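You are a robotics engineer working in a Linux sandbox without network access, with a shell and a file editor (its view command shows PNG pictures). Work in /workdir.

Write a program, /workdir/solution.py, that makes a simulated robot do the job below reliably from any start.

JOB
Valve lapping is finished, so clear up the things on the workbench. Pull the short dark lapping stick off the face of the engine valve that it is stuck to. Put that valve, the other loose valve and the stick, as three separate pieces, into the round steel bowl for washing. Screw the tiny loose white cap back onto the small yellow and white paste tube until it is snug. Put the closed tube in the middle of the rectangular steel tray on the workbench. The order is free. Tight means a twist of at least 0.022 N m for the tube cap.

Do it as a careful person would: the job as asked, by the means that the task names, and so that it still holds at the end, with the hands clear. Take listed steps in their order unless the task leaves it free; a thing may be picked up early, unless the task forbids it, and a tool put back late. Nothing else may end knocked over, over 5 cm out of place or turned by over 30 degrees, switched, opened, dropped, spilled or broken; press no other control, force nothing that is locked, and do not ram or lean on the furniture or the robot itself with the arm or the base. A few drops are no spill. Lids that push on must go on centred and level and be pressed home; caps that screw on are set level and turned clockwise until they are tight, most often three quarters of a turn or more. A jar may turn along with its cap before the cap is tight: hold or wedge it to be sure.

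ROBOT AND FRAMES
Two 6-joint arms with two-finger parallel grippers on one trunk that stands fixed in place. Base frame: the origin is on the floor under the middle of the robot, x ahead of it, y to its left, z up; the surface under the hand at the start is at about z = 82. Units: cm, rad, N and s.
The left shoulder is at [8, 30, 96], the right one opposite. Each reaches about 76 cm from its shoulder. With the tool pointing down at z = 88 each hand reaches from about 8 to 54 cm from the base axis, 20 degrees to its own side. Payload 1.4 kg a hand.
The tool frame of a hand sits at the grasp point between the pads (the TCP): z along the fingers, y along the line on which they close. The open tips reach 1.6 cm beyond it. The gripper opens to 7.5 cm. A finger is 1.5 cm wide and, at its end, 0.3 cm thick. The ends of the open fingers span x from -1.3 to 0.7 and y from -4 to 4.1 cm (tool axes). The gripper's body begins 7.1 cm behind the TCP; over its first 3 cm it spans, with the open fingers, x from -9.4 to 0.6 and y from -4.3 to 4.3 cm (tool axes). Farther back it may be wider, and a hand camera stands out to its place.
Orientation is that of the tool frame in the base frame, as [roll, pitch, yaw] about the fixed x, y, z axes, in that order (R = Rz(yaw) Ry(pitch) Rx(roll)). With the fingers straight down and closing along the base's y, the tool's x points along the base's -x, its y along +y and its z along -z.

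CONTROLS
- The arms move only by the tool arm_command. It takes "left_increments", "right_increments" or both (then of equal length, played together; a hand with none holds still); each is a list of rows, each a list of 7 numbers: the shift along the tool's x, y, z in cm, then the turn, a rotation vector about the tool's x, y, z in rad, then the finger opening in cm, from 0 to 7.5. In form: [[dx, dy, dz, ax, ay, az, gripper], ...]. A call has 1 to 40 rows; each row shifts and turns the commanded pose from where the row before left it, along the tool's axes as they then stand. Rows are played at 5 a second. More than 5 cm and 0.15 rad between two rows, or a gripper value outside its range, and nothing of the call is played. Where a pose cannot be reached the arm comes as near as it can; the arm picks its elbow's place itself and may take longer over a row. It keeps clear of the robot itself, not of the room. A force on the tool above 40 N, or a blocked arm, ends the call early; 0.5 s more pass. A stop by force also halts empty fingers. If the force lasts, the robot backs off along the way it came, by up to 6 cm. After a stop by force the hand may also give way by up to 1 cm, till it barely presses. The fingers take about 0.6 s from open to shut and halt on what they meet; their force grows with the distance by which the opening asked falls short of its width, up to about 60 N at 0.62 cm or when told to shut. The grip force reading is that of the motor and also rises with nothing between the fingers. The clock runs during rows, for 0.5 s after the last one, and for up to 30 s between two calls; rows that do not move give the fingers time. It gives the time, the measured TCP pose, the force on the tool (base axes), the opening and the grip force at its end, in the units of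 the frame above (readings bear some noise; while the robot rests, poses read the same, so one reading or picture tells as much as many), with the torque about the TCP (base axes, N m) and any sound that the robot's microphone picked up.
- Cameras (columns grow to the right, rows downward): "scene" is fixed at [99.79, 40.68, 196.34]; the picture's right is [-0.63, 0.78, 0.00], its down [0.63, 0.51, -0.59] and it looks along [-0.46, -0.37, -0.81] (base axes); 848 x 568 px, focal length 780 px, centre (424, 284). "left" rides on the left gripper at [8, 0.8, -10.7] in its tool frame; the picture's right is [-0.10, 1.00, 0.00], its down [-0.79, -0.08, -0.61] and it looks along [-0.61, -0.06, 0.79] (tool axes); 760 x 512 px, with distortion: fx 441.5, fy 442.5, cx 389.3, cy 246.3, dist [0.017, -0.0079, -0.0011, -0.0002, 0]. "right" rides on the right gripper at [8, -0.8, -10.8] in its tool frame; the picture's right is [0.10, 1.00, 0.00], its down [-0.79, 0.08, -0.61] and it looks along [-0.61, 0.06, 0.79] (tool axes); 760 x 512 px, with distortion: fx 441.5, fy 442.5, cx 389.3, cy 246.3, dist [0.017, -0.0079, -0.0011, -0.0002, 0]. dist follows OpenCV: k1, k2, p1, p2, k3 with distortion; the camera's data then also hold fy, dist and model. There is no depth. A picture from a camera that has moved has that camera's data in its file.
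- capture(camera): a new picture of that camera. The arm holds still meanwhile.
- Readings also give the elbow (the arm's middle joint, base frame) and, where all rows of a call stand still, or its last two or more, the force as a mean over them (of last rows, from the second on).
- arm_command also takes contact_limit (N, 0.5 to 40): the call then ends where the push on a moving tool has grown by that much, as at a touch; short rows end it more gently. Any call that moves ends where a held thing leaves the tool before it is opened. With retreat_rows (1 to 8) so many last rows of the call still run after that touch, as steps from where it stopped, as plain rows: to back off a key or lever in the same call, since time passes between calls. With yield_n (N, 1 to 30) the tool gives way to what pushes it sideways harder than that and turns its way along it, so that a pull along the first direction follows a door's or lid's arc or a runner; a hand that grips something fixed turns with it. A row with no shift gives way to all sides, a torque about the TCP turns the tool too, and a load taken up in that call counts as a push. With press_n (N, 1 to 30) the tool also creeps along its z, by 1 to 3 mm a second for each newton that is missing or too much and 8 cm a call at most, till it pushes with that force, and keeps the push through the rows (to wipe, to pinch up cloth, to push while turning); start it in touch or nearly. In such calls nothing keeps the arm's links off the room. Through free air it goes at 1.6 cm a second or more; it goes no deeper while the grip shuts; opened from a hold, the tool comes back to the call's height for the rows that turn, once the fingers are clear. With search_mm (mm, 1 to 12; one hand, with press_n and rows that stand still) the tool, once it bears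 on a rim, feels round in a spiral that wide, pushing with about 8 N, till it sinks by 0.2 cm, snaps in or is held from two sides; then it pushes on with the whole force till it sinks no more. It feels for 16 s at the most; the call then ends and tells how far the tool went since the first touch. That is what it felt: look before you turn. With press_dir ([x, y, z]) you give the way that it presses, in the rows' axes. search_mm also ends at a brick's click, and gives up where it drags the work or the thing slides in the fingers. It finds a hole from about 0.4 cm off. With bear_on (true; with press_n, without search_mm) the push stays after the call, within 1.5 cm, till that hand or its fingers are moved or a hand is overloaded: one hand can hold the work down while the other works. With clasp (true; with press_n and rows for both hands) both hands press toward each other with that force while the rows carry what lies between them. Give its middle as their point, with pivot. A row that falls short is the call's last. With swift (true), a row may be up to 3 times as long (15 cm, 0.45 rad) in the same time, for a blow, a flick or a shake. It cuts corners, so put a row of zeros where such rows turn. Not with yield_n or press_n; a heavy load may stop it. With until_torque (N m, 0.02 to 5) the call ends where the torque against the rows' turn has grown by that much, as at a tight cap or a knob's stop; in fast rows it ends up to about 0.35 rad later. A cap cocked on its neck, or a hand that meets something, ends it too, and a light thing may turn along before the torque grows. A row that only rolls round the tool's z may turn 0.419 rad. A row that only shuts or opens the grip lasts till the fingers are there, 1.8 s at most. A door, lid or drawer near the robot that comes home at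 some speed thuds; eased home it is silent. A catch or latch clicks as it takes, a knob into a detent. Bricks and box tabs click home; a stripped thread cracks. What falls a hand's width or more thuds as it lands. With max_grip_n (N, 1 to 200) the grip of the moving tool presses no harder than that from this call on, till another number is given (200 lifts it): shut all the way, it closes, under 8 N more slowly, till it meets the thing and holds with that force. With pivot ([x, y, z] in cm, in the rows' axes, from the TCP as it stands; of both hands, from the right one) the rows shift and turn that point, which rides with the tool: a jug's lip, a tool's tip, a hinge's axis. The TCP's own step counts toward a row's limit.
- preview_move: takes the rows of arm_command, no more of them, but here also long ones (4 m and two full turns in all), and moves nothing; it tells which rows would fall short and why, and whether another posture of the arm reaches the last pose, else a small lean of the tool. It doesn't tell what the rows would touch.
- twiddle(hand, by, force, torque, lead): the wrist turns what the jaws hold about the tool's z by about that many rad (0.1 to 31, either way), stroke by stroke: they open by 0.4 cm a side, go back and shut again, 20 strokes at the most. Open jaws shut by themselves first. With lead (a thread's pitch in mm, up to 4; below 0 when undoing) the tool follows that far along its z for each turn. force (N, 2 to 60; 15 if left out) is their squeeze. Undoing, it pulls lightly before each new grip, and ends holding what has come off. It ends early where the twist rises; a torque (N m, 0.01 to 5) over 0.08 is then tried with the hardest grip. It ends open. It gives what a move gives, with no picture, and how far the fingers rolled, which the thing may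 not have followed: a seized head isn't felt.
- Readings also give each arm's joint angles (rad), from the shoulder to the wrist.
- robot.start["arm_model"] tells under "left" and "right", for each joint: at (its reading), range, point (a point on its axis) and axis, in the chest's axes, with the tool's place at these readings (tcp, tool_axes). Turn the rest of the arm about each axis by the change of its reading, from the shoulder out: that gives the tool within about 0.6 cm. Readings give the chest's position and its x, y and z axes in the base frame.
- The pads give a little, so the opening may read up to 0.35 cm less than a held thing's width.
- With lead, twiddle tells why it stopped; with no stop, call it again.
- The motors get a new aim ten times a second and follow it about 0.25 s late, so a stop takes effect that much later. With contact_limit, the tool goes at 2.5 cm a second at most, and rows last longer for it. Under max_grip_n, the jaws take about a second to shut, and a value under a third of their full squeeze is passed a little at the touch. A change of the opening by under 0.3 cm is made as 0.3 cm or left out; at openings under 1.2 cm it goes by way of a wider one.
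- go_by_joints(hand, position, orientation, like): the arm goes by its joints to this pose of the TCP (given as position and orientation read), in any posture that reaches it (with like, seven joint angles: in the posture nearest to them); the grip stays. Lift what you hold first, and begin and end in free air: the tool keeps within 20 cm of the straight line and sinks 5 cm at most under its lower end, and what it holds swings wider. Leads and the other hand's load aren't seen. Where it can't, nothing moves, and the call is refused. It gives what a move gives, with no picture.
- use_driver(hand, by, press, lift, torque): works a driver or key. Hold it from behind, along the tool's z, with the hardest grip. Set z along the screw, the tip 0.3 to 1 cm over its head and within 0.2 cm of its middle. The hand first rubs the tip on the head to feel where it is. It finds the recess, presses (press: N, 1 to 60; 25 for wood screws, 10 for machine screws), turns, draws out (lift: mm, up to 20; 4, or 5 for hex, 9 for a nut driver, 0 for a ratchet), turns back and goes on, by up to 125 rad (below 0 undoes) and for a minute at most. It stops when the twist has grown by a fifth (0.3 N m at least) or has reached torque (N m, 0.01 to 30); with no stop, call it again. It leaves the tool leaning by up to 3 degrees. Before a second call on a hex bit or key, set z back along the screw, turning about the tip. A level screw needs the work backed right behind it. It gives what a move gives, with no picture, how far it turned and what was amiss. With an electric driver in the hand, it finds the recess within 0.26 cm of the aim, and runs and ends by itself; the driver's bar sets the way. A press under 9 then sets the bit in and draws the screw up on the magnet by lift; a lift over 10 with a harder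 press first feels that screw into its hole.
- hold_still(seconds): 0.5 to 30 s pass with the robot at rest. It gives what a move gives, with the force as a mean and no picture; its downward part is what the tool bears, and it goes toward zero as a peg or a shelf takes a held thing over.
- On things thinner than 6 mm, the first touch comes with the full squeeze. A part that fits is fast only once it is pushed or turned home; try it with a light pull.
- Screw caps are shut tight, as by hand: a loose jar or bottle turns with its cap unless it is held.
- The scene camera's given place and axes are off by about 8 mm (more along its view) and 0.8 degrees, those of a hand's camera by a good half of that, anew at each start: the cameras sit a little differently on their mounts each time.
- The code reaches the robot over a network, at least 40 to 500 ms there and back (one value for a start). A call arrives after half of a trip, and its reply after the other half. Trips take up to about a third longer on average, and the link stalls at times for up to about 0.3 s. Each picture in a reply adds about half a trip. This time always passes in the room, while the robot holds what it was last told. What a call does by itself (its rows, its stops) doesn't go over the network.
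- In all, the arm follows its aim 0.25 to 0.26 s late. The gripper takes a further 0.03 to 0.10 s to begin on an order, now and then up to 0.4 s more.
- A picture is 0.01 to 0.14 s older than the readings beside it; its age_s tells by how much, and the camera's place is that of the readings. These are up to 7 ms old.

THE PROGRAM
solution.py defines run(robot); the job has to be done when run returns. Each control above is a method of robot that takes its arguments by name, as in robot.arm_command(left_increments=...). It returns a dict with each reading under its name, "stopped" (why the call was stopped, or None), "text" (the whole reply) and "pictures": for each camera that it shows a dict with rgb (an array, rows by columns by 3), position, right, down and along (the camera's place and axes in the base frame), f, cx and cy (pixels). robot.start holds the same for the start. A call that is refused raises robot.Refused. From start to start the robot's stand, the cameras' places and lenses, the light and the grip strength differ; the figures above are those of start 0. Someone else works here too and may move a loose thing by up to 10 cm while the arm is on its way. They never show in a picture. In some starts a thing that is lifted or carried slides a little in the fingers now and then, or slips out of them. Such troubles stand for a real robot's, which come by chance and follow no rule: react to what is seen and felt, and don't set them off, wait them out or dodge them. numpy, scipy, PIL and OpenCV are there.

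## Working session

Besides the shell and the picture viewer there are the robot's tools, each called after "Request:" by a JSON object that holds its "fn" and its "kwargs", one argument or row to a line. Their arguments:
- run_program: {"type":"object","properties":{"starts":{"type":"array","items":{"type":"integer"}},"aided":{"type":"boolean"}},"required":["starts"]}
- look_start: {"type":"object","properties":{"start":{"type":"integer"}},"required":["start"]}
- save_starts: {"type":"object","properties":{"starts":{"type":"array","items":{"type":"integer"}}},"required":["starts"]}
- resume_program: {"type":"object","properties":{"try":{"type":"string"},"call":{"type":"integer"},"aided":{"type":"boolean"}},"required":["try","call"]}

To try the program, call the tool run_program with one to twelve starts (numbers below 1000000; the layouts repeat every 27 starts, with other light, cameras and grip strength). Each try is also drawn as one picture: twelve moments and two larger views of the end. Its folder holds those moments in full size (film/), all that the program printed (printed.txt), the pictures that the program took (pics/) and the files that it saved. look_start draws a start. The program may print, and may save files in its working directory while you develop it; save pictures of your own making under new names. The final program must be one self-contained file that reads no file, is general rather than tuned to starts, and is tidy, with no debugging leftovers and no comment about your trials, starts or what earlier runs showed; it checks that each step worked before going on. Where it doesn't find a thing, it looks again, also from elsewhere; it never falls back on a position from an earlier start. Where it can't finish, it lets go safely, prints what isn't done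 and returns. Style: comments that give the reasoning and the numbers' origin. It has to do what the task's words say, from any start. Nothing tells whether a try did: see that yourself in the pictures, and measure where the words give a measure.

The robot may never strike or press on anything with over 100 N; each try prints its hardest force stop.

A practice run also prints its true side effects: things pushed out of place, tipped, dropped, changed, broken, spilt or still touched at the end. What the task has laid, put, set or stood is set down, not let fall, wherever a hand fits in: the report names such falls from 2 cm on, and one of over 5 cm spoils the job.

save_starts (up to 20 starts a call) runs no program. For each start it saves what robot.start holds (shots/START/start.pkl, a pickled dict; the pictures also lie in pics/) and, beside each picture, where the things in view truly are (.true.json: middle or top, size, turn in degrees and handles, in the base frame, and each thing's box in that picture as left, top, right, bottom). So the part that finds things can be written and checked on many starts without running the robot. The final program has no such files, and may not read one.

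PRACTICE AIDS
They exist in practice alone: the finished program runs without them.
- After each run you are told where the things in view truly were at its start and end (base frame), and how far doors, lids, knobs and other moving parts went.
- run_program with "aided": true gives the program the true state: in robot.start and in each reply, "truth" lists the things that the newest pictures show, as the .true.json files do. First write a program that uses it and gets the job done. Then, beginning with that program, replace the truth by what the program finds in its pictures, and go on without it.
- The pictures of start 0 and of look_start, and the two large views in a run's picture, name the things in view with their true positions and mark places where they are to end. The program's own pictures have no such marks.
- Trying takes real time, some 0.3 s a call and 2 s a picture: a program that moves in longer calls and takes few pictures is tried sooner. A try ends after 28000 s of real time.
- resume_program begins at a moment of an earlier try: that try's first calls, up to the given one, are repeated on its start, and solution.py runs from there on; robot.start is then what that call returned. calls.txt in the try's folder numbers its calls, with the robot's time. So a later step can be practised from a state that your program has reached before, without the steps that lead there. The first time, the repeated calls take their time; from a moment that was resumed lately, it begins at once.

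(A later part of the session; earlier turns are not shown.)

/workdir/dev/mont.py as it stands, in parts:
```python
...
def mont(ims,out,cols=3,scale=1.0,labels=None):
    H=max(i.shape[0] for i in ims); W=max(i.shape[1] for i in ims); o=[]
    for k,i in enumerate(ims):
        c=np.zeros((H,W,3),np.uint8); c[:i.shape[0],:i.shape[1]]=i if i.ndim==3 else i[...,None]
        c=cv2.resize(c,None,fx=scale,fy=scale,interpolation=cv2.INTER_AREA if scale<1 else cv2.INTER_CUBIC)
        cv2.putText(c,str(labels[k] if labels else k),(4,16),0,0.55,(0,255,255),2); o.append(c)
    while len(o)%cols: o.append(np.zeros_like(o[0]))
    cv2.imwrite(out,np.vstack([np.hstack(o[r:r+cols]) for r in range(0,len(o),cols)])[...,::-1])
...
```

```bash
cd /workdir; cat src/b_things.py
```

```text
from a_core import *  # BUILD: drop


# ---------------------------------------------------------------- the things

# How a part stands out from the wood beside it: the fall in (warmth, light, green) from
# outside to inside that counts as a full match. Each is about half the usual fall.
GREY, DARK, WHITE, YELLOW = np.array([[6.0, 0, 0], [4.0, 1.8, 0], [3.5, -0.8, 0], [0, 0, -2.5]])


def loop(count):
    """Angles round a circle, each paired with one a little further on."""
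    return (np.arange(count)[:, None] + [0, 0.1]) * 2 * np.pi / count


class Rod:
    """A thing made of oval sections along its x axis.

    sections: rows of (x, half width), or of (x, half width, half height, height of the middle)
    rings: the x at which an edge runs round it
    paint: rows of (from x, to x, how it stands out); the first serves to anchor the search
    rest: (height of its origin, rise of its axis in rad) as it lies on a level top"""

    headings = np.radians(np.arange(0, 360, 4))

    def __init__(self, name, sections, rings, paint, rest):
        self.name, self.rings = name, rings
        self.sections = np.array([s if len(s) == 4 else (*s, s[1], 0) for s in sections], float)
        self.ends = self.sections[[0, -1], 0]
        self.rest = pose([0, 0, rest[0]], rot([0, -rest[1], 0]))
        counts = [int((b - a) / 0.7) + 2 for a, b, _ in paint]
        x = np.concatenate([np.linspace(a, b, n) for (a, b, _), n in zip(paint, counts)])
        self.looks = np.repeat([look for _, _, look in paint], counts, axis=0)
        self.weights = np.repeat(np.power(counts, -0.5), counts)
        wide, _, z = self.section(x)
        widest = self.section(x + [[-0.4], [0], [0.4]])[0].max(axis=0)  # a slanted view shifts the parts
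        self.inside, self.outside = (
            np.stack(np.broadcast_arrays(x[:, None], y, z[:, None]), axis=-1)
            for y in (np.outer(wide, [-0.6, 0, 0.6]), np.outer(1.2 * widest + 0.3, [-1, 1])))
        if paint[0][2] is GREY:  # a steel end must also stop where it should
            tip = np.argmax(np.abs(x[:counts[0]]))
            self.outside[tip, 0] = [x[tip] + np.sign(x[tip]) * 0.9, 0, z[tip]]
        self.anchor = np.array([np.mean(paint[0][:2]), 0, 0])
        self.middle = np.array([self.ends.mean(), 0, self.section(self.ends.mean())[2]])
        self.hull = np.vstack([self.ring(x, 12)[:, 0] for x in self.sections[:, 0]])

    def section(self, x):
        return [np.interp(x, self.sections[:, 0], column) for column in self.sections.T[1:]]

    def ring(self, x, count):
        wide, high, z = self.section(x)
        angle = loop(count)
        return np.stack([x + 0 * angle, wide * np.cos(angle), z + high * np.sin(angle)], axis=-1)

    def outline(self, eye):
        """Point pairs on the edges that an eye at this place would see if nothing hid them."""
        x = np.arange(self.ends[0] + 0.1, self.ends[1] - 0.05, 0.16)[:, None] + [0, 0.02]
        wide, high, z = self.section(x)
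        ey, ez = -(eye[2] - z), eye[1]  # across the line of sight
        size = np.hypot(wide * ey, high * ez) + 1e-9
        sides = [np.stack([x, k * wide ** 2 * ey / size, z + k * high ** 2 * ez / size], axis=-1) for k in (1, -1)]
        return np.vstack(sides + [self.ring(x, int(8 + 32 * self.section(x)[0])) for x in self.rings])

    def beyond_rim(self, points):
        """About how far points are from the thing as seen from above, when it lies."""
        x = points[..., 0]
        return np.maximum(np.abs(points[..., 1]) - self.section(x)[0], np.maximum(self.ends[0] - x, x - self.ends[1]))

    def gap(self, points):
        """About how far points are from the thing; below zero inside."""
        x, y, z = np.moveaxis(points, -1, 0)
        wide, high, middle = self.section(x)
        radial = np.hypot(y, z - middle) * (1 - 1 / (np.hypot(y / wide, (z - middle) / high) + 1e-9))
        return np.maximum(np.where(np.hypot(y, z - middle) < 0.01, -high, radial),
                          np.maximum(self.ends[0] - x, x - self.ends[1]))


class Cap(Rod):
    """The cap is sought as a white spot, however it lies. Its axis runs from its mouth to its top."""

    headings = np.zeros(1)

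    def __init__(self):
        super().__init__("cap", [(0, 0.72), (0.835, 0.71)], [0, 0.835], [(0, 0.835, WHITE)], (0, np.pi / 2))
        spokes = self.ring(0, 12)[:, 0].reshape(2, 6, 3).swapaxes(0, 1) / 0.72
        self.inside, self.outside = 0.35 * spokes + [0.5, 0, 0], 1.3 * spokes + [0.4, 0, 0]
        self.looks, self.weights = np.tile(WHITE, (6, 1)), np.ones(6)

    def beyond_rim(self, points):
        return np.linalg.norm(points - [0.4, 0, 0], axis=-1) - 0.75


class Vessel:
    """An open steel vessel whose rim is a rectangle with round corners; its origin is on the bench."""

    rest, anchor, middle = np.eye(4), np.zeros(3), np.zeros(3)
    floor = 0.5  # its height over the bench, the same in both vessels

    def __init__(self, name, half_size, corner, height, lip, wall):
        self.name, self.corner, self.height, self.lip, self.wall = name, corner, height, lip, wall
        self.straight = np.array(half_size) - corner
        self.headings = np.radians(np.arange(0, 180, 5)) if self.straight.any() else np.zeros(1)
        self.inside, self.outside = (self.rim(out, 32)[:, :1] for out in (-0.5, 0.7))
        self.looks, self.weights = np.tile(GREY, (32, 1)), np.ones(32)

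    def beyond_rim(self, points):
        over = np.abs(points[..., :2]) - self.straight
        return np.linalg.norm(np.maximum(over, 0), axis=-1) + np.minimum(over.max(axis=-1), 0) - self.corner

    def rim(self, out, count):
        spokes = np.stack([np.cos(loop(count)), np.sin(loop(count)), 0 * loop(count)], axis=-1)
        points = 8 * spokes
        for _ in range(12):
            points += spokes * (out - self.beyond_rim(points))[..., None]
        return points + self.height * UP

    def outline(self, eye):
        return np.r_[self.rim(0, 70), self.rim(-self.lip, 70) - 0.1 * UP]

    def gap(self, points):
        """About how far points are from the wall, which leans in by `wall` from the lip to the floor."""
        out, below = self.beyond_rim(points), self.height - points[..., 2]
        inward = -out - self.lip - 0.2 - self.wall * np.clip(below / self.height, 0, 1)
        return np.maximum(np.maximum(out, inward), -below)


def valve_sections(head):
    return [(0, head), (0.14, head), (0.34, 0.76 * head), (0.7, 0.4), (1.1, 0.27), (1.5, 0.24), (6.8, 0.24)]


# Sizes in cm, measured in calibrated hand pictures. Valves and stick have their origin on
# the valve's face, the tube at the tip of its nozzle, the cap in its mouth.
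VALVE_PAINT = [(2.1, 6.5, GREY), (0.1, 0.5, DARK)]
STICK_SECTIONS = [(-6.68, 0.58), (-5.15, 0.58), (-5.1, 0.4), (-1.35, 0.4), (-1.3, 0.46), (-0.5, 0.66), (-0.01, 0.95)]
STICK_PAINT = [(-6.3, -5.4, GREY), (-4.6, -0.4, DARK)]
TUBE_BODY = [(-6.22, 1.99, 0.03, -0.71), (-5.2, 1.83, 0.22, -0.58), (-3.2, 1.5, 0.55, -0.31),
             (-2.0, 1.28, 0.8, -0.13), (-1.1, 1.07, 0.98, 0), (-0.923, 0.952), (-0.55, 0.36)]
TUBE_PAINT = [(-4.9, -3.5, YELLOW), (-6.0, -5.7, WHITE), (-2.8, -1.4, WHITE)]

LOOSE_VALVE = Rod("loose valve", valve_sections(1.05), [0, 1.8, 6.8], VALVE_PAINT, (1.05, -0.12))
FREED_VALVE = Rod("freed valve", valve_sections(1.24), [0, 1.8, 6.8], VALVE_PAINT, (1.21, -0.145))
STICK = Rod("stick", STICK_SECTIONS, [-6.68, -5.15, -0.01], STICK_PAINT, (0.9, 0.05))
PAIR = Rod("stick with its valve", STICK_SECTIONS + valve_sections(1.24), [-6.68, -5.15, 0, 1.8, 6.8],
           VALVE_PAINT + STICK_PAINT, (1.22, 0.096))
TUBE = Rod("tube", TUBE_BODY + [(-0.51, 0.326), (0, 0.326)], [-6.22, -5.2, -0.923, 0], TUBE_PAINT, (1.04, 0.05))
CAP = Cap()
BOWL = Vessel("bowl", (7.3, 7.3), 7.3, height=5.85, lip=0.6, wall=1.2)
TRAY = Vessel("tray", (10.0, 6.8), 2.8, height=3.95, lip=0.85, wall=1.2)


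# ---------------------------------------------------------------- finding things

WORK_AREA = (26.5, 76), (-44, 44)  # the part of the bench top that the hands reach, and a rim's width more
SHOULDER, SPAN = np.array([8, 30]), 60  # a hand takes nothing that lies farther from its shoulder


def lying(shape, x, y, heading):
    """The pose of a thing at rest on the bench, with its anchor over (x, y)."""
    T = pose(R=rot(heading * UP)) @ shape.rest
    return pose([x, y, BENCH] - apply(T, shape.anchor) * [1, 1, 0]) @ T


def heading_of(T):
    return np.arctan2(T[1, 0], T[0, 0])


def middle_of(shape, T):
    return apply(T, shape.middle)


def place_of(shape, T):
    return np.r_[apply(T, shape.anchor)[:2], heading_of(T) * (len(shape.headings) > 1)]


def at_rest(shape, T):
    """The pose that a thing comes to on the bench when it is let go at T."""
    if shape is not CAP:
        return lying(shape, *place_of(shape, T))
    if abs(T[2, 0]) > 0.5:  # it is so squat that it falls onto a face from 60 degrees
        height, turn = 0.42, [0, -np.sign(T[2, 0]) * np.pi / 2, 0]
    else:
        height, turn = 0.72, heading_of(T) * UP
    return pose([*middle_of(CAP, T)[:2], BENCH + height], rot(turn)) @ pose(-CAP.middle)


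def likeness(shape, places, views):
    """For rows of (x, y, heading): how much it looks as if the thing lay there, up to 1.

    A part that no view shows counts as a miss, with half its weight."""
    count = shape.inside.shape[1]
    local = apply(lying(shape, 0, 0, 0), np.concatenate([shape.inside, shape.outside], axis=1))
    x, y, heading = places.T[:, :, None, None]
    flat = (local[..., 0] + 1j * local[..., 1]) * np.exp(1j * heading) + x + 1j * y
    points = np.stack(np.broadcast_arrays(flat.real, flat.imag, local[..., 2]), axis=-1)
    middles = points[:, :, 0].mean(axis=1)
    total, seen = np.zeros((2, len(places), len(local)))
    for view in views:
        near = view.within(view.project(middles), -120)
        values = sample(view.layers, view.project(points[near]))
        level = np.einsum("pmkc,mc->pmk", values[..., :3], shape.looks)
        inside = (level[..., :count].mean(axis=-1) + level[..., :count].min(axis=-1)) / 2
        weight = (values[..., 3].min(axis=-1) > 0.99) * view.sharpness(points[near, :, 0])
        total[near] += weight * np.tanh(1.3 * np.maximum(level[..., count:].min(axis=-1) - inside, -0.5))
        seen[near] += weight
    return total / (seen + 1e-9) @ shape.weights / (np.where(seen > 0, 1, 0.5) @ shape.weights)


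def spots(shape, views, others):
    """Places on the bench that are greyer (or yellower) than the wood, where the anchor may be."""
    grid = bench_grid(*WORK_AREA, 0.15, apply(lying(shape, 0, 0, 0), shape.inside[0, 0])[2])
    total, seen = np.zeros((2, *grid.shape[:2]), np.float32)
    for view in views:
        values = sample(view.layers, view.project(grid))
        weight = (values[..., 3] > 0.99) * view.sharpness(grid)
        if weight.any():
            fall = np.percentile(values[weight > 0][:, :3], 60, axis=0) - values[..., :3]
            total += weight * np.clip(fall @ shape.looks[0], 0, 1.5)
            seen += weight
    level = blur(total / (seen + 1e-9), 1)
    if isinstance(shape, Vessel):
        return grid[::7, ::7][blur(level, 20)[::7, ::7] > 0.5][:, :2]
    level -= cv2.morphologyEx(level, cv2.MORPH_OPEN, np.ones((27, 27)))  # nothing over 4 cm wide
    level[np.linalg.norm(np.abs(grid[..., :2]) - SHOULDER, axis=-1) > SPAN] = 0
    for other, T in others.items():
        level[other.beyond_rim(apply(inv(T), grid)) < 0.6] = 0
    peaks = (level > 0.3) & (level >= cv2.dilate(level, np.ones((5, 5))) - 0.03)
    ranked = grid[peaks][np.argsort(-level[peaks]), :2]
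    _, first = np.unique(np.round(ranked / 0.6), axis=0, return_index=True)
    return ranked[np.sort(first)[:400]]


def search(shape, views, others, guess=None):
    """The likeliest resting pose of a thing in the views, and how well it fits, up to 1."""
    found = spots(shape, views, others)
    places = np.dstack(np.broadcast_arrays(found[:, :1], found[:, 1:], shape.headings))
    best = []
    for start in range(0, len(places), 30):
        part = places[start:start + 30]
        scores = likeness(shape, part.reshape(-1, 3), views).reshape(len(part), -1)
        best += zip(scores.max(axis=1), part[np.arange(len(part)), scores.argmax(axis=1)])
    found = [(None, 0.0)] if guess is None else [confirm(shape, guess, views)]
    if not best:
        return found[0]
    places = np.array([place for _, place in sorted(best, key=lambda item: -item[0])[:20]])
    ahead, aside, turn = np.array(list(itertools.product((0, -1, 1, -3, 3), (0, -1, 1), (0, -1, 1)))).T
    for size in (0.5, 0.4, 0.3, 0.2, 0.1):
        shift = size * (ahead + 1j * aside) * np.exp(1j * places[:, 2:])
        swivel = 0.12 * size * turn * (len(shape.headings) > 1)
        tries = places[:, None] + np.dstack(np.broadcast_arrays(shift.real, shift.imag, swivel))
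        scores = likeness(shape, tries.reshape(-1, 3), views).reshape(len(places), -1)
        places = tries[np.arange(len(places)), scores.argmax(axis=1)]
    ranked = places[np.argsort(-scores.max(axis=1))]
    while len(ranked) and len(found) < 4:
        found.append(confirm(shape, lying(shape, *ranked[0]), views))
        ranked = ranked[np.linalg.norm((ranked - ranked[0]) * [1, 1, 2], axis=1) > 0.8]
    return max(found, key=lambda item: item[1])


def confirm(shape, T, views):
    """A resting pose near T made exact, and how well colours and edges bear it out, up to 1."""
    def worth(view):
        points = apply(T, shape.inside[:, 0])
        return (sample(view.layers, view.project(points))[:, 3] * view.sharpness(points)).mean()

    views = sorted(views, key=worth, reverse=True)[:3]
    if shape is CAP and views:
        T = cap_attitude(middle_of(CAP, T), views[0])
    T, on_edges = fit_lying(shape, T, views)
    return T, (likeness(shape, place_of(shape, T)[None], views)[0] + on_edges) / 2


def cap_attitude(spot, view):
    """The pose of the cap near a spot; a fall may have left it on its side or mouth up."""
    edges, shifts = blur(view.edges, 1.2), bench_grid((-0.45, 0.46), (-0.45, 0.46), 0.075, 0).reshape(-1, 3)
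    turns = [[0, -np.pi / 2, 0]] + [heading * UP for heading in np.radians(np.arange(0, 180, 12))]
    poses = [at_rest(CAP, pose(spot, rot(turn)) @ pose(-CAP.middle)) for turn in turns]
    T, _ = max((best_shift(CAP, T, shifts, view, edges, 1) for T in poses), key=lambda item: item[1])
    # Of the face that shows, a mouth's rim is lighter than its inside by 0.3 to 0.6, a top's by 0.05 at most.
    flip = pose(2 * CAP.middle, rot(np.pi * UP))
    if apply(inv(T), view.camera[:3, 3])[0] > 0:
        T = T @ flip
    rim, inside = (sample(view.layers, view.project(apply(T, share * CAP.ring(0, 24)[:, 0])))[:, 1]
                   for share in (0.86, 0.5))
    return at_rest(CAP, T if np.median(rim - inside) > 0.16 else T @ flip)


def in_fingers(points, opening):
    """Which points (tool frame) lie inside a finger or the gripper's body."""
    x, y, z = np.moveaxis(points, -1, 0)
    y = np.abs(y) - opening / 2
    thickness = np.interp(z, [-4.5, -1, 1.6], [2.3, 0.9, 0.4])
    finger = (z < 1.7) & (x > -0.75 - 0.85 * (1.6 - z)) & (y > -0.1) & (y < thickness)
    return (x < 0.72) & (z > -10) & (finger | ((z < -6) & (x > -9.4) & (y + opening / 2 < 5)))


def visible(points, view, things, hands):
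    """Which points no thing and no hand (pose, opening) hides from a view."""
    eye = view.camera[:3, 3]
    way = points[:, None] + unit(eye - points)[:, None] * np.r_[0.05:1:0.05, 1:9:0.12][:, None]
    hidden = np.zeros(way.shape[:2], bool)
    for shape, T in things:
        hidden |= shape.gap(apply(inv(T), way)) < -0.025
    for tool, opening in hands:
        hidden |= in_fingers(apply(inv(tool), way), opening)
    uv = view.project(points)
    return ~hidden.any(axis=1) & view.within(uv)


def edge_score(view, edges, outlines):
    """How well each of many outlines follows clean edges; print, with edges all ways, counts nothing."""
    uv = view.project(outlines)
    length = np.linalg.norm(uv[..., 1, :] - uv[..., 0, :], axis=-1).mean(axis=0)
    uv, n = with_normals(uv)
    across, along = edge_strength(edges, uv, n), edge_strength(edges, uv, n[..., ::-1] * [-1, 1])
    return (across - along) / (across + along + 0.02) * view.within(uv) @ length / length.sum()


def scout(pairs, frame, spread, view, edges):
    """The pixels at which an outline fits best, sought widely so that no neighbouring edge
    misleads the exact fit: random poses, drawn ever nearer to the best ones so far."""
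    local, chance, best = apply(inv(frame), pairs), np.random.default_rng(0), np.zeros((1, 6))

    def moved(x):
        return apply(frame, local + x[:, None, None, :3] + np.cross(x[:, None, None, 3:], local))

    for scale, softness in ((1.3, 2.5), (0.5, 2), (0.25, 1.5), (0.12, 1)):
        x = best[chance.integers(len(best), size=2000)] + scale * spread * chance.normal(size=(2000, 6))
        soft = blur(edges, softness)
        score = in_parts(lambda x: edge_score(view, soft, moved(x)), x, 200) - 0.005 * ((x / spread) ** 2).sum(axis=1)
        best = x[np.argsort(-score)[:40]]
    return view.project(moved(best[:1])[0, :, 0])


def fit_outlines(things, freedoms, views, holders=None):
    """Move things (shape, pose) onto the edges in the views.

    A freedom is (frame, spread): how far a thing may be shifted along and turned about that
    frame's axes. For held things, `holders` tells which view's hand each belongs to.
    Returns the poses, the share of each outline that lies on edges, and how far the last
    view's hand is from where the calibration has it, if the first one's is right."""
    held, count = holders is not None, len(things)
    play = 0.3 if held else 0.12  # the calibration is less exact far from the survey's postures
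    spread = np.concatenate([s for _, s in freedoms] + [[play] * 3] * (len(views) - 1))

    def shifts(x):
        return np.r_[0, 0, 0, x[6 * count:]].reshape(-1, 3)

    def poses(x):
        return [pose(shifts(x)[holders[i] if held else 0]) @ F @ step(x[6 * i:6 * i + 6]) @ inv(F) @ T
                for i, ((_, T), (F, _)) in enumerate(zip(things, freedoms))]

    def outline(x):
        moved = poses(x)
        return [views[k].project(apply(moved[i], pairs) - shifts(x)[k]) for k, i, pairs in parts]

    def visible_parts(x):
        for k, view in enumerate(views):
            seen = [(shape, pose(-shifts(x)[k]) @ T) for (shape, _), T in zip(things, poses(x))]
            hands = [(pose(shift - shifts(x)[k]) @ v.tool, v.opening) for v, shift in zip(views, shifts(x)) if held]
            for i, (shape, T) in enumerate(seen):
                pairs = shape.outline(apply(inv(T), view.camera[:3, 3]))
                points = apply(T, pairs[:, 0])
                keep = visible(points, view, seen, hands)
                if not held:
                    keep &= sample(view.layers, view.project(points))[:, 3] > 0.99
                if keep.sum() > 4:
                    yield k, i, pairs[keep]

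    x, marks = np.zeros(len(spread)), []
    edges = [view.edges if held else view.edges * view.layers[..., 3:] for view in views]
    parts = list(visible_parts(x))
    for k, i, pairs in parts:
        frame, own = freedoms[i]
        wide = np.hypot(own, np.repeat([play * (k != (holders[i] if held else 0)), 0], 3))
        marks.append(scout(apply(things[i][1], pairs), frame, wide, views[k], edges[k]))
    x = least_squares(lambda x: np.concatenate([(uv[:, 0] - mark).ravel() / 5 for uv, mark in zip(outline(x), marks)]
                                               + [x / spread]), x, x_scale=spread).x
    for reaches in ((4, 3), (3, 2)):  # what is hidden changes as the things move
        parts = list(visible_parts(x))
        if not parts:
            return poses(x), np.zeros(count), np.zeros(3)
        x, fits = snap_outline(outline, [edges[k] for k, _, _ in parts], x, spread, reaches)
    fits = [np.concatenate([fit for fit, part in zip(fits, parts) if part[1] == i] + [[]]) for i in range(count)]
    return poses(x), np.array([fit.sum() / max(len(fit), 15) for fit in fits]), shifts(x)[-1]


def fit_lying(shape, T, views):
    """Move a thing on the bench onto the edges in the views. Returns its pose and the share of
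    its outline that fits. Only a vessel is large enough to show an error in the camera's height."""
    height = 0.25 if isinstance(shape, Vessel) else 0.03
    freedom = pose(T[:3, 3]), np.array([0.5, 0.5, height, 0.003, 0.003, 0.15])
    (T,), (fit,), _ = fit_outlines([(shape, T)], [freedom], views)
    return at_rest(shape, T), fit


def best_shift(shape, T, shifts, view, edges, stride):
    """The pose T, shifted to where the thing's outline follows the edges best, and its score there."""
    eye = apply(inv(T), view.camera[:3, 3])
    pairs = shape.outline(eye)[::stride]
    pairs = apply(T, pairs[shape.gap(pairs[:, 0] + 0.1 * unit(eye)) > -0.03])
    scores = edge_score(view, edges, pairs + shifts[:, None, None])
    return pose(shifts[scores.argmax()]) @ T, scores.max()


def look_into(vessel, at, view):
    """Wipe all edges from a view but those inside a vessel that are not the vessel's own."""
    def pixels(out, down):
        return [view.project(apply(at, vessel.rim(out, 60)[:, 0] - down * UP)).round().astype(np.int32)]

    inside = cv2.fillPoly(np.zeros(view.size[::-1], np.uint8), pixels(-vessel.lip - 0.35, 0), 1)
    cv2.polylines(inside, pixels(-0.45 - vessel.wall, vessel.height - vessel.floor), True, 0, 9)
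    view.edges *= (inside * view.layers[..., 3])[..., None]


def on_floor(shape, vessel, at, view):
    """The likeliest pose of a thing in a vessel, and how well its outline follows edges there.

    Steel does not stand out from steel by its colour, so only edges count. Those of the
    thing are then wiped from the view, so that it is not found twice."""
    grid = bench_grid((-7, 7), (-7, 7), 0.17, 0).reshape(-1, 3)
    shifts = grid[vessel.beyond_rim(grid) < -3.4] @ at[:3, :3].T  # half a piece's length from the rim
    edges, centred = blur(view.edges, 1.5), pose(-shape.middle * [1, 0, 0]) @ shape.rest
    poses = [pose(at[:3, 3] + vessel.floor * UP, rot(heading * UP)) @ centred for heading in shape.headings]
    T, score = max((best_shift(shape, T, shifts, view, edges, 3) for T in poses), key=lambda item: item[1])
    for a, b in zip(shape.sections[:, 0], shape.sections[1:, 0]):
        corners = view.project(apply(T, np.r_[shape.ring(a, 12), shape.ring(b, 12)][:, 0]))
        corners = cv2.convexHull(corners.round().astype(np.int32))
        cv2.polylines(cv2.fillPoly(view.edges, [corners], 0), [corners], True, 0, 7)
    return T, score
```

```bash
cd /workdir; ls runs | tail -25; cat runs/033_start541/printed.txt; ls runs/033_start541/pics | tr '\n' ' '
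```

```text
033_start548
033_start549
035_start124
036_start124
037_start541
038_start124
039_start124
039_start140
039_start141
039_start142
039_start143
039_start144
039_start146
039_start151
039_start152
040_start153
040_start156
040_start157
040_start158
040_start159
040_start160
040_start161
040_start162
040_start163
040_start164
Setback: the left hand missed the cap.
Setback: the left hand missed the cap.
Setback: the left hand missed the cap.
Setback: the left hand missed the cap.
Setback: the left hand missed the cap.
Not done: the cap tight on the tube; the closed tube in the middle of the tray.
000_left.json 000_left.png 000_right.json 000_right.png 000_scene.json 000_scene.png 002_right.json 002_right.png 005_right.json 005_right.png 007_right.json 007_right.png 010_right.json 010_right.png 012_right.json 012_right.png 015_right.json 015_right.png 019_left.json 019_left.png 022_left.json 022_left.png 024_left.json 024_left.png 027_left.json 027_left.png 029_left.json 029_left.png 032_left.json 032_left.png 036_left.json 036_left.png 040_left.json 040_left.png 045_left.json 045_left.png 047_left.json 047_left.png 050_left.json 050_left.png 061_left.json 061_left.png 064_left.json 064_left.png 067_left.json 067_left.png 076_left.json 076_left.png 077_right.json 077_right.png 079_left.json 079_left.png 080_right.json 080_right.png 085_left.json 085_left.png 086_right.json 086_right.png 100_left.json 100_left.png 102_left.json 102_left.png 105_left.json 105_left.png 107_left.json 107_left.png 109_left.json 109_left.png 111_left.json 111_left.png 114_left.json 114_left.png 125_left.json 125_left.png 128_left.json 128_left.png 130_left.json 130_left.png 133_left.json 133_left.png 138_left.json 138_left.png 140_left.json 140_left.png 142_left.json 142_left.png 144_left.json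 144_left.png 160_left.json 160_left.png 164_left.json 164_left.png 166_left.json 166_left.png 168_left.json 168_left.png 170_left.json 170_left.png 172_left.json 172_left.png 183_left.json 183_left.png 189_left.json 189_left.png 191_left.json 191_left.png 193_left.json 193_left.png 204_left.json 204_left.png 209_left.json 209_left.png 212_left.json 212_left.png 222_left.json 222_left.png 228_left.json 228_left.png 238_left.json 238_left.png 244_left.json 244_left.png 254_left.json 254_left.png 
```

```bash
cd /workdir; cat dev/faults.py; cat dev/exp.py; cat dev/build.py; cat dev/t70.py; cat dev/t71.py
```

```text
"fault injection for aided practice runs: dev/faults.txt holds {start: [fault,...]}"
import os,re,collections,numpy as np
def install(G):
    start=int(re.search(r'start(\d+)',os.getcwd())[1]); faults=eval(open('/workdir/dev/faults.txt').read()).get(start,[])
    J,A,Setback=G['Job'],G['Arm'],G['Setback']; count=collections.Counter(); armed={}
    def due(*key):
        count[key]+=1
        return next((f for f in faults if f[:len(key)+1]==(*key,count[key])),None)
    def drop(arm):
        arm.fingers(arm.width+1.8); arm.fingers(0); G['LOG']('   INJECTED slip',arm.side,arm.load.name,arm.tool[:3,3]); raise Setback('injected slip')
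    send,travel=A.send,A.travel
    def send2(arm,aims,**k):
        share=armed.pop(arm.side,None)
        if share is None: return send(arm,aims,**k)
        send(arm,aims[:max(1,int(share*len(aims)))],**k); drop(arm)
    def travel2(arm,goal,things):
        f=arm.load is not None and due('slip',arm.load.name)
        if f: armed[arm.side]=f[3]
        return travel(arm,goal,things)
    A.send,A.travel=send2,travel2
    catch,turn,take_cap,close=J.catch_thread,J.turn_cap,J.take_cap,J.close_tube
    def catch2(job,height):
        if due('rest'):  # leave the cap resting on the nozzle
            job.capped=True; job.move_cap((job.FIRST,height),(job.FIRST,-.2)); G['LOG']('   INJECTED release'); raise Setback('injected slide-off')
        return catch(job,height)
    def turn2(job,depth):
        if due('tube in stroke'): drop(job.right)
        return turn(job,depth)
    def take_cap2(job):
        f=due('topple')
        for _ in range(f[2] if f else 0):  # tip the cap the wrong way
            L=job.left; CAP=G['CAP']; T=job.known[CAP]; flip=G['pose'](2*CAP.middle,G['rot']([0,0,np.pi])); gf=job.grasp_for
            job.grasp_for=lambda arm,sh,T,any_way=False:gf(arm,sh,T@flip,True)
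            job.take(L,CAP); del job.grasp_for; L.grip=L.grip@flip; job.lay_on_bench(L,0); job.known[CAP]=G['at_rest'](CAP,job.known[CAP]@flip); G['LOG']('   INJECTED topple')
        return take_cap(job)
    def close2(job):
        if due('believe capped'): job.capped=True
        return close(job)
    J.catch_thread,J.turn_cap,J.take_cap,J.close_tube=catch2,turn2,take_cap2,close2
    travel3,down=A.travel,J.set_down
    def travel4(arm,goal,things):
        if arm.load is not None and due('desync',arm.load.name):
            arm.link.command(**{arm.side+'_increments':[[1.5,1.0,-2.5,.02,.03,0,arm.opening]]}); G['LOG']('   INJECTED desync')
        return travel3(arm,goal,things)
    def down2(job,arm,tool,height):
        f=due('blocked',arm.load.name)
        if f: tool=G['pose'](f[3])@tool; G['LOG']('   INJECTED wrong goal')
        return down(job,arm,tool,height)
    A.travel,J.set_down=travel4,down2
import sys,pickle,traceback; sys.path.insert(0,'/workdir/dev')
import prog,trace_run; from prog import *
SHAPES={s.name:s for s in vars(prog).values() if isinstance(s,(Rod,Vessel))}
def restore(job,run,n):
    st=pickle.load(open(f'/workdir/runs/{run}/states.pkl','rb'))[n]; job.known={SHAPES[k]:T for k,T in st['known'].items()}
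    if 'flags' in st: job.apart,job.capped,job.link.sounds,sw,un=st['flags']; job.stowed={SHAPES[k]:[SHAPES[x] for x in v] for k,v in sw.items()}; job.unchecked={SHAPES[x] for x in un}
    for a,d in zip(job.arms,st['arms']): vars(a).update(d); a.load=SHAPES.get(d['load'])
def offline(run,n,live=None):
    "a Job in the state before call n+1 of a run; its robot replays the record, or is live"
    rec=trace_run.Rec(live,f'/workdir/runs/{run}',n if live else 10**6); rec.calls=list(rec.old[:n]); rec.hook=lambda *a:None
    job=Job(rec); rec.job=job; restore(job,run,n); job.link.reply=[r for c,k,r in rec.calls if c!='capture'][-1]
    return job,rec
def resume(run,n,f):
    def go(robot):
        job,rec=offline(run,n,robot); out=open('log.txt','w'); trace_run.instrument(vars(prog),rec,out)
        try: f(job)
        except Exception: print(traceback.format_exc().splitlines()[-1]); print(traceback.format_exc(),file=out)
        finally: pickle.dump((rec.start,rec.calls),open('rec.pkl','wb')); rec.keep(); pickle.dump(rec.states,open('states.pkl','wb')); out.close()
    return go
"python3 dev/build.py [final]  -> solution.py (dev wrapper or the self-contained file)"
import sys,glob,os,time,shutil
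os.chdir('/workdir')
text=''.join(''.join(l for l in open(f) if 'BUILD: drop' not in l) for f in sorted(glob.glob('src/[a-z]_*.py')))
if 'final' in sys.argv: open('solution.py','w').write(text)
else:
    open('solution.py','w').write(text+"\n\nimport sys; sys.path.insert(0,'/workdir/dev'); import trace_run\nrun=trace_run.wrap(globals(),%s)\n"%(sys.argv[1] if len(sys.argv)>1 else 'None'))
open('dev/prog.py','w').write(text)
import sys,pickle,numpy as np
st,c=pickle.load(open(f'/workdir/runs/{sys.argv[1]}/rec.pkl','rb')); a,b=map(int,sys.argv[2:4]); names=sys.argv[4].split(',')
for i in range(a-1,b):
    n,k,r=c[i]; print(i+1,n[:4],r.get('time',''),r.get('left_position',''),r.get('left_wrist_force',''),r.get('left_width',''),' | '.join('%s %s %s %s'%(t['name'][:6],t['centre'],t.get('yaw'),t.get('tilt','')) for t in r.get('truth',[]) if any(x in t['name'] for x in names)),r.get('heard',''))
import sys,glob,re,gc; sys.path.insert(0,'/workdir/dev'); from exp import *
np.set_printoptions(precision=2,suppress=True,linewidth=220)
NAME={'loose valve':'exhaust valve','freed valve':'intake valve','stick':'lapping stick','stick with its valve':'lapping stick','tube':'valve paste tube','cap':'tube cap'}
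for d in sorted(sum((glob.glob(f'/workdir/runs/{p}_start*') for p in sys.argv[1:]),[])):
    run=d.split('/')[-1]; st,c=pickle.load(open(d+'/rec.pkl','rb')); S=pickle.load(open(d+'/states.pkl','rb')); arms=[Kinematics(st,s) for s in('left','right')]; last={}; out=[]
    for i,(n,k,r) in enumerate(c):
        if n!='arm_command' or not S.get(i): continue
        for a,K in enumerate(arms):
            s=S[i]['arms'][a]
            if s['load'] is None: last.pop(a,None); continue
            t=[t for t in r.get('truth',[]) if t['name']==NAME[s['load']]]
            if not t or s['opening']>0: continue
            K.errors,K.mount=s['errors'],s['mount']; q=np.array(r[K.side+'_joint angles'])[JOINTS]
            tool=K.true_tool(q,read_tool(r,K.side))
            if a not in last or last[a][0]!=s['load']: last[a]=(s['load'],s['grip'],None)
            sh=SHAPES[s['load'].replace(' with its valve','')]; T=tool@last[a][1]
            e=np.array([t[0]['centre'][2]-middle_of(sh,T)[2],abs(t[0].get('tilt',0)-90)-np.degrees(abs(np.arcsin(T[2,0])))])
            if last[a][2] is not None and q[2]>.75:
                ch=e-last[a][2]
                if abs(ch[0])>.35 or abs(ch[1])>8: out.append('%d %s %s dz %.1f dtilt %.0f w %.2f'%(i+1,K.side[0],s['load'],*ch,r[K.side+'_width']))
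            if q[2]>.75: last[a]=(s['load'],last[a][1],e)
    print(run,'; '.join(out)); del c,S; gc.collect()
```

```bash
cd /workdir; cat dev/pics.py; timeout 100 python3 dev/pics.py runs/033_start541 100 133 3 0.55; sed -n 95,128p runs/033_start541/calls.txt | cut -c1-200
```

```text
"python3 dev/pics.py RUN first last [cols scale]: montage of the pictures of calls first..last"
import sys,pickle; sys.path.insert(0,'/workdir/dev'); from mont import mont
st,c=pickle.load(open(sys.argv[1]+'/rec.pkl','rb')); a,b=int(sys.argv[2]),int(sys.argv[3])
P=[(i+1,k['camera'],r['pictures'][k['camera']]['rgb']) for i,(n,k,r) in enumerate(c) if n=='capture' and a<=i+1<=b]
mont([p[2] for p in P],'/workdir/dev/o.png',int(sys.argv[4]) if len(sys.argv)>4 else 3,float(sys.argv[5]) if len(sys.argv)>5 else .6,[f'{p[0]} {p[1]}' for p in P])
95 233.8 s arm_command
96 234.8 s arm_command
97 235.8 s arm_command
98 237.5 s arm_command
99 238.7 s arm_command
100 239.8 s arm_command
101 241.8 s arm_command
102 248.4 s arm_command
103 248.8 s capture
104 261.2 s arm_command
105 261.4 s capture
106 264.8 s arm_command
107 265.0 s capture
108 268.6 s arm_command
109 270.4 s arm_command
110 270.6 s capture
111 272.6 s arm_command
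112 274.2 s arm_command
113 278.4 s arm_command
114 278.9 s capture
115 281.8 s arm_command
116 282.1 s capture
117 285.1 s arm_command
118 285.4 s capture
119 288.1 s arm_command
120 288.3 s capture
121 291.1 s arm_command
122 292.1 s arm_command
123 293.1 s arm_command
124 294.2 s arm_command
125 295.3 s arm_command
126 296.3 s arm_command
127 297.3 s arm_command
128 298.6 s arm_commandTraceback (most recent call last):
  File "/workdir/dev/pics.py", line 3, in <module>
    st,c=pickle.load(open(sys.argv[1]+'/rec.pkl','rb')); a,b=int(sys.argv[2]),int(sys.argv[3])
                     ~~~~^^^^^^^^^^^^^^^^^^^^^^^^^^^^^
FileNotFoundError: [Errno 2] No such file or directory: 'runs/033_start541/rec.pkl'
```

View /workdir/dev/o.png

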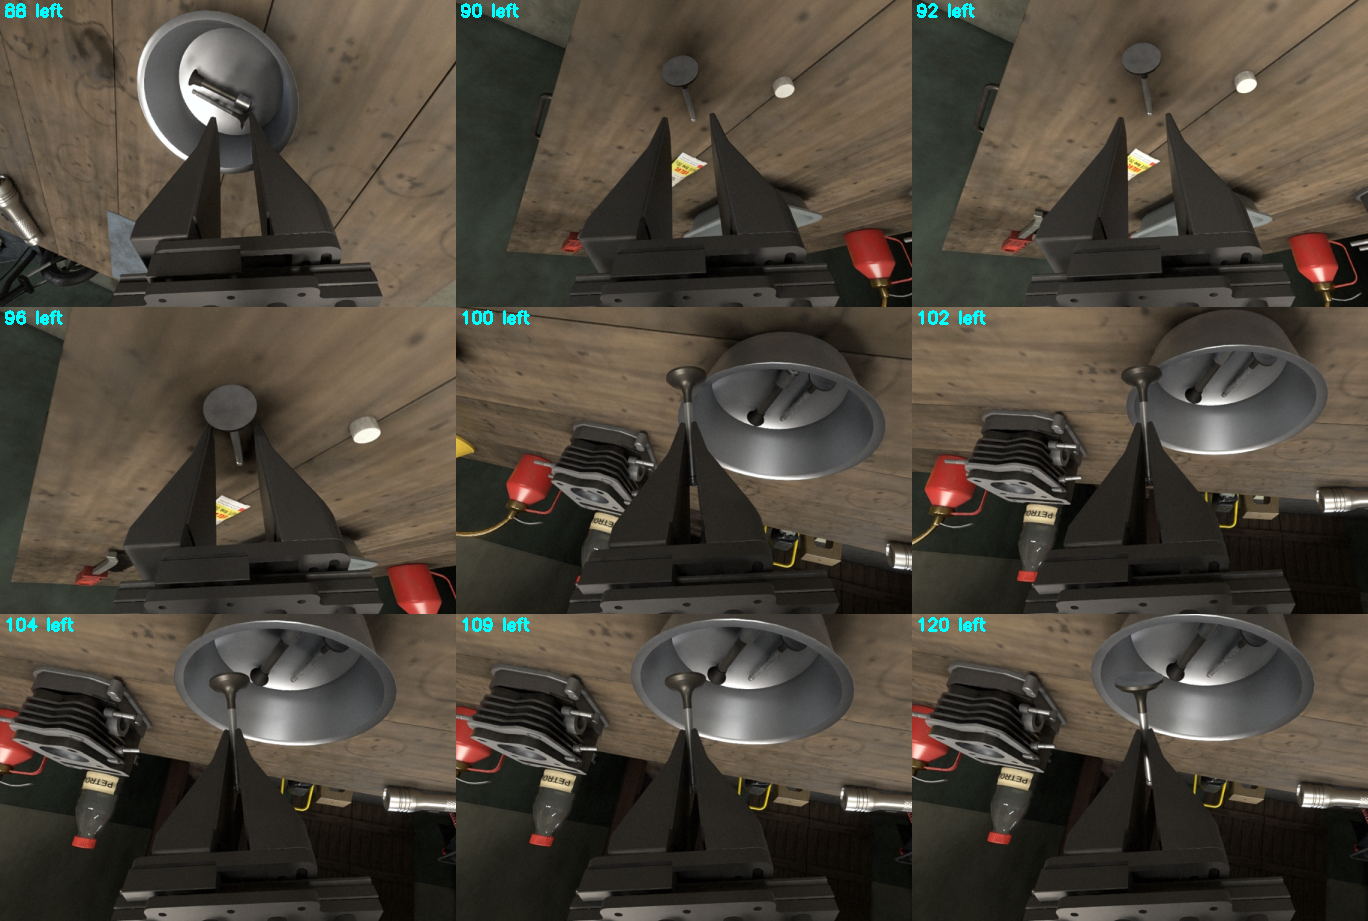

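```bash
cd /workdir; cat > dev/pics2.py <<'E'
"python3 dev/pics2.py RUN first last [cols scale]: montage from the run's pics folder"
import sys,glob,os; sys.path.insert(0,'/workdir/dev'); from mont import mont; from PIL import Image; import numpy as np
a,b=int(sys.argv[2]),int(sys.argv[3]); F=[f for f in sorted(glob.glob(sys.argv[1]+'/pics/*.png')) if a<=int(os.path.basename(f)[:3])<=b]
mont([np.array(Image.open(f).convert('RGB')) for f in F],'/workdir/dev/o.png',int(sys.argv[4]) if len(sys.argv)>4 else 3,float(sys.argv[5]) if len(sys.argv)>5 else .6,[os.path.basename(f)[:-4] for f in F])
E
timeout 100 python3 dev/pics2.py runs/033_start541 100 130 3 0.55
```

```text
(no output)
```

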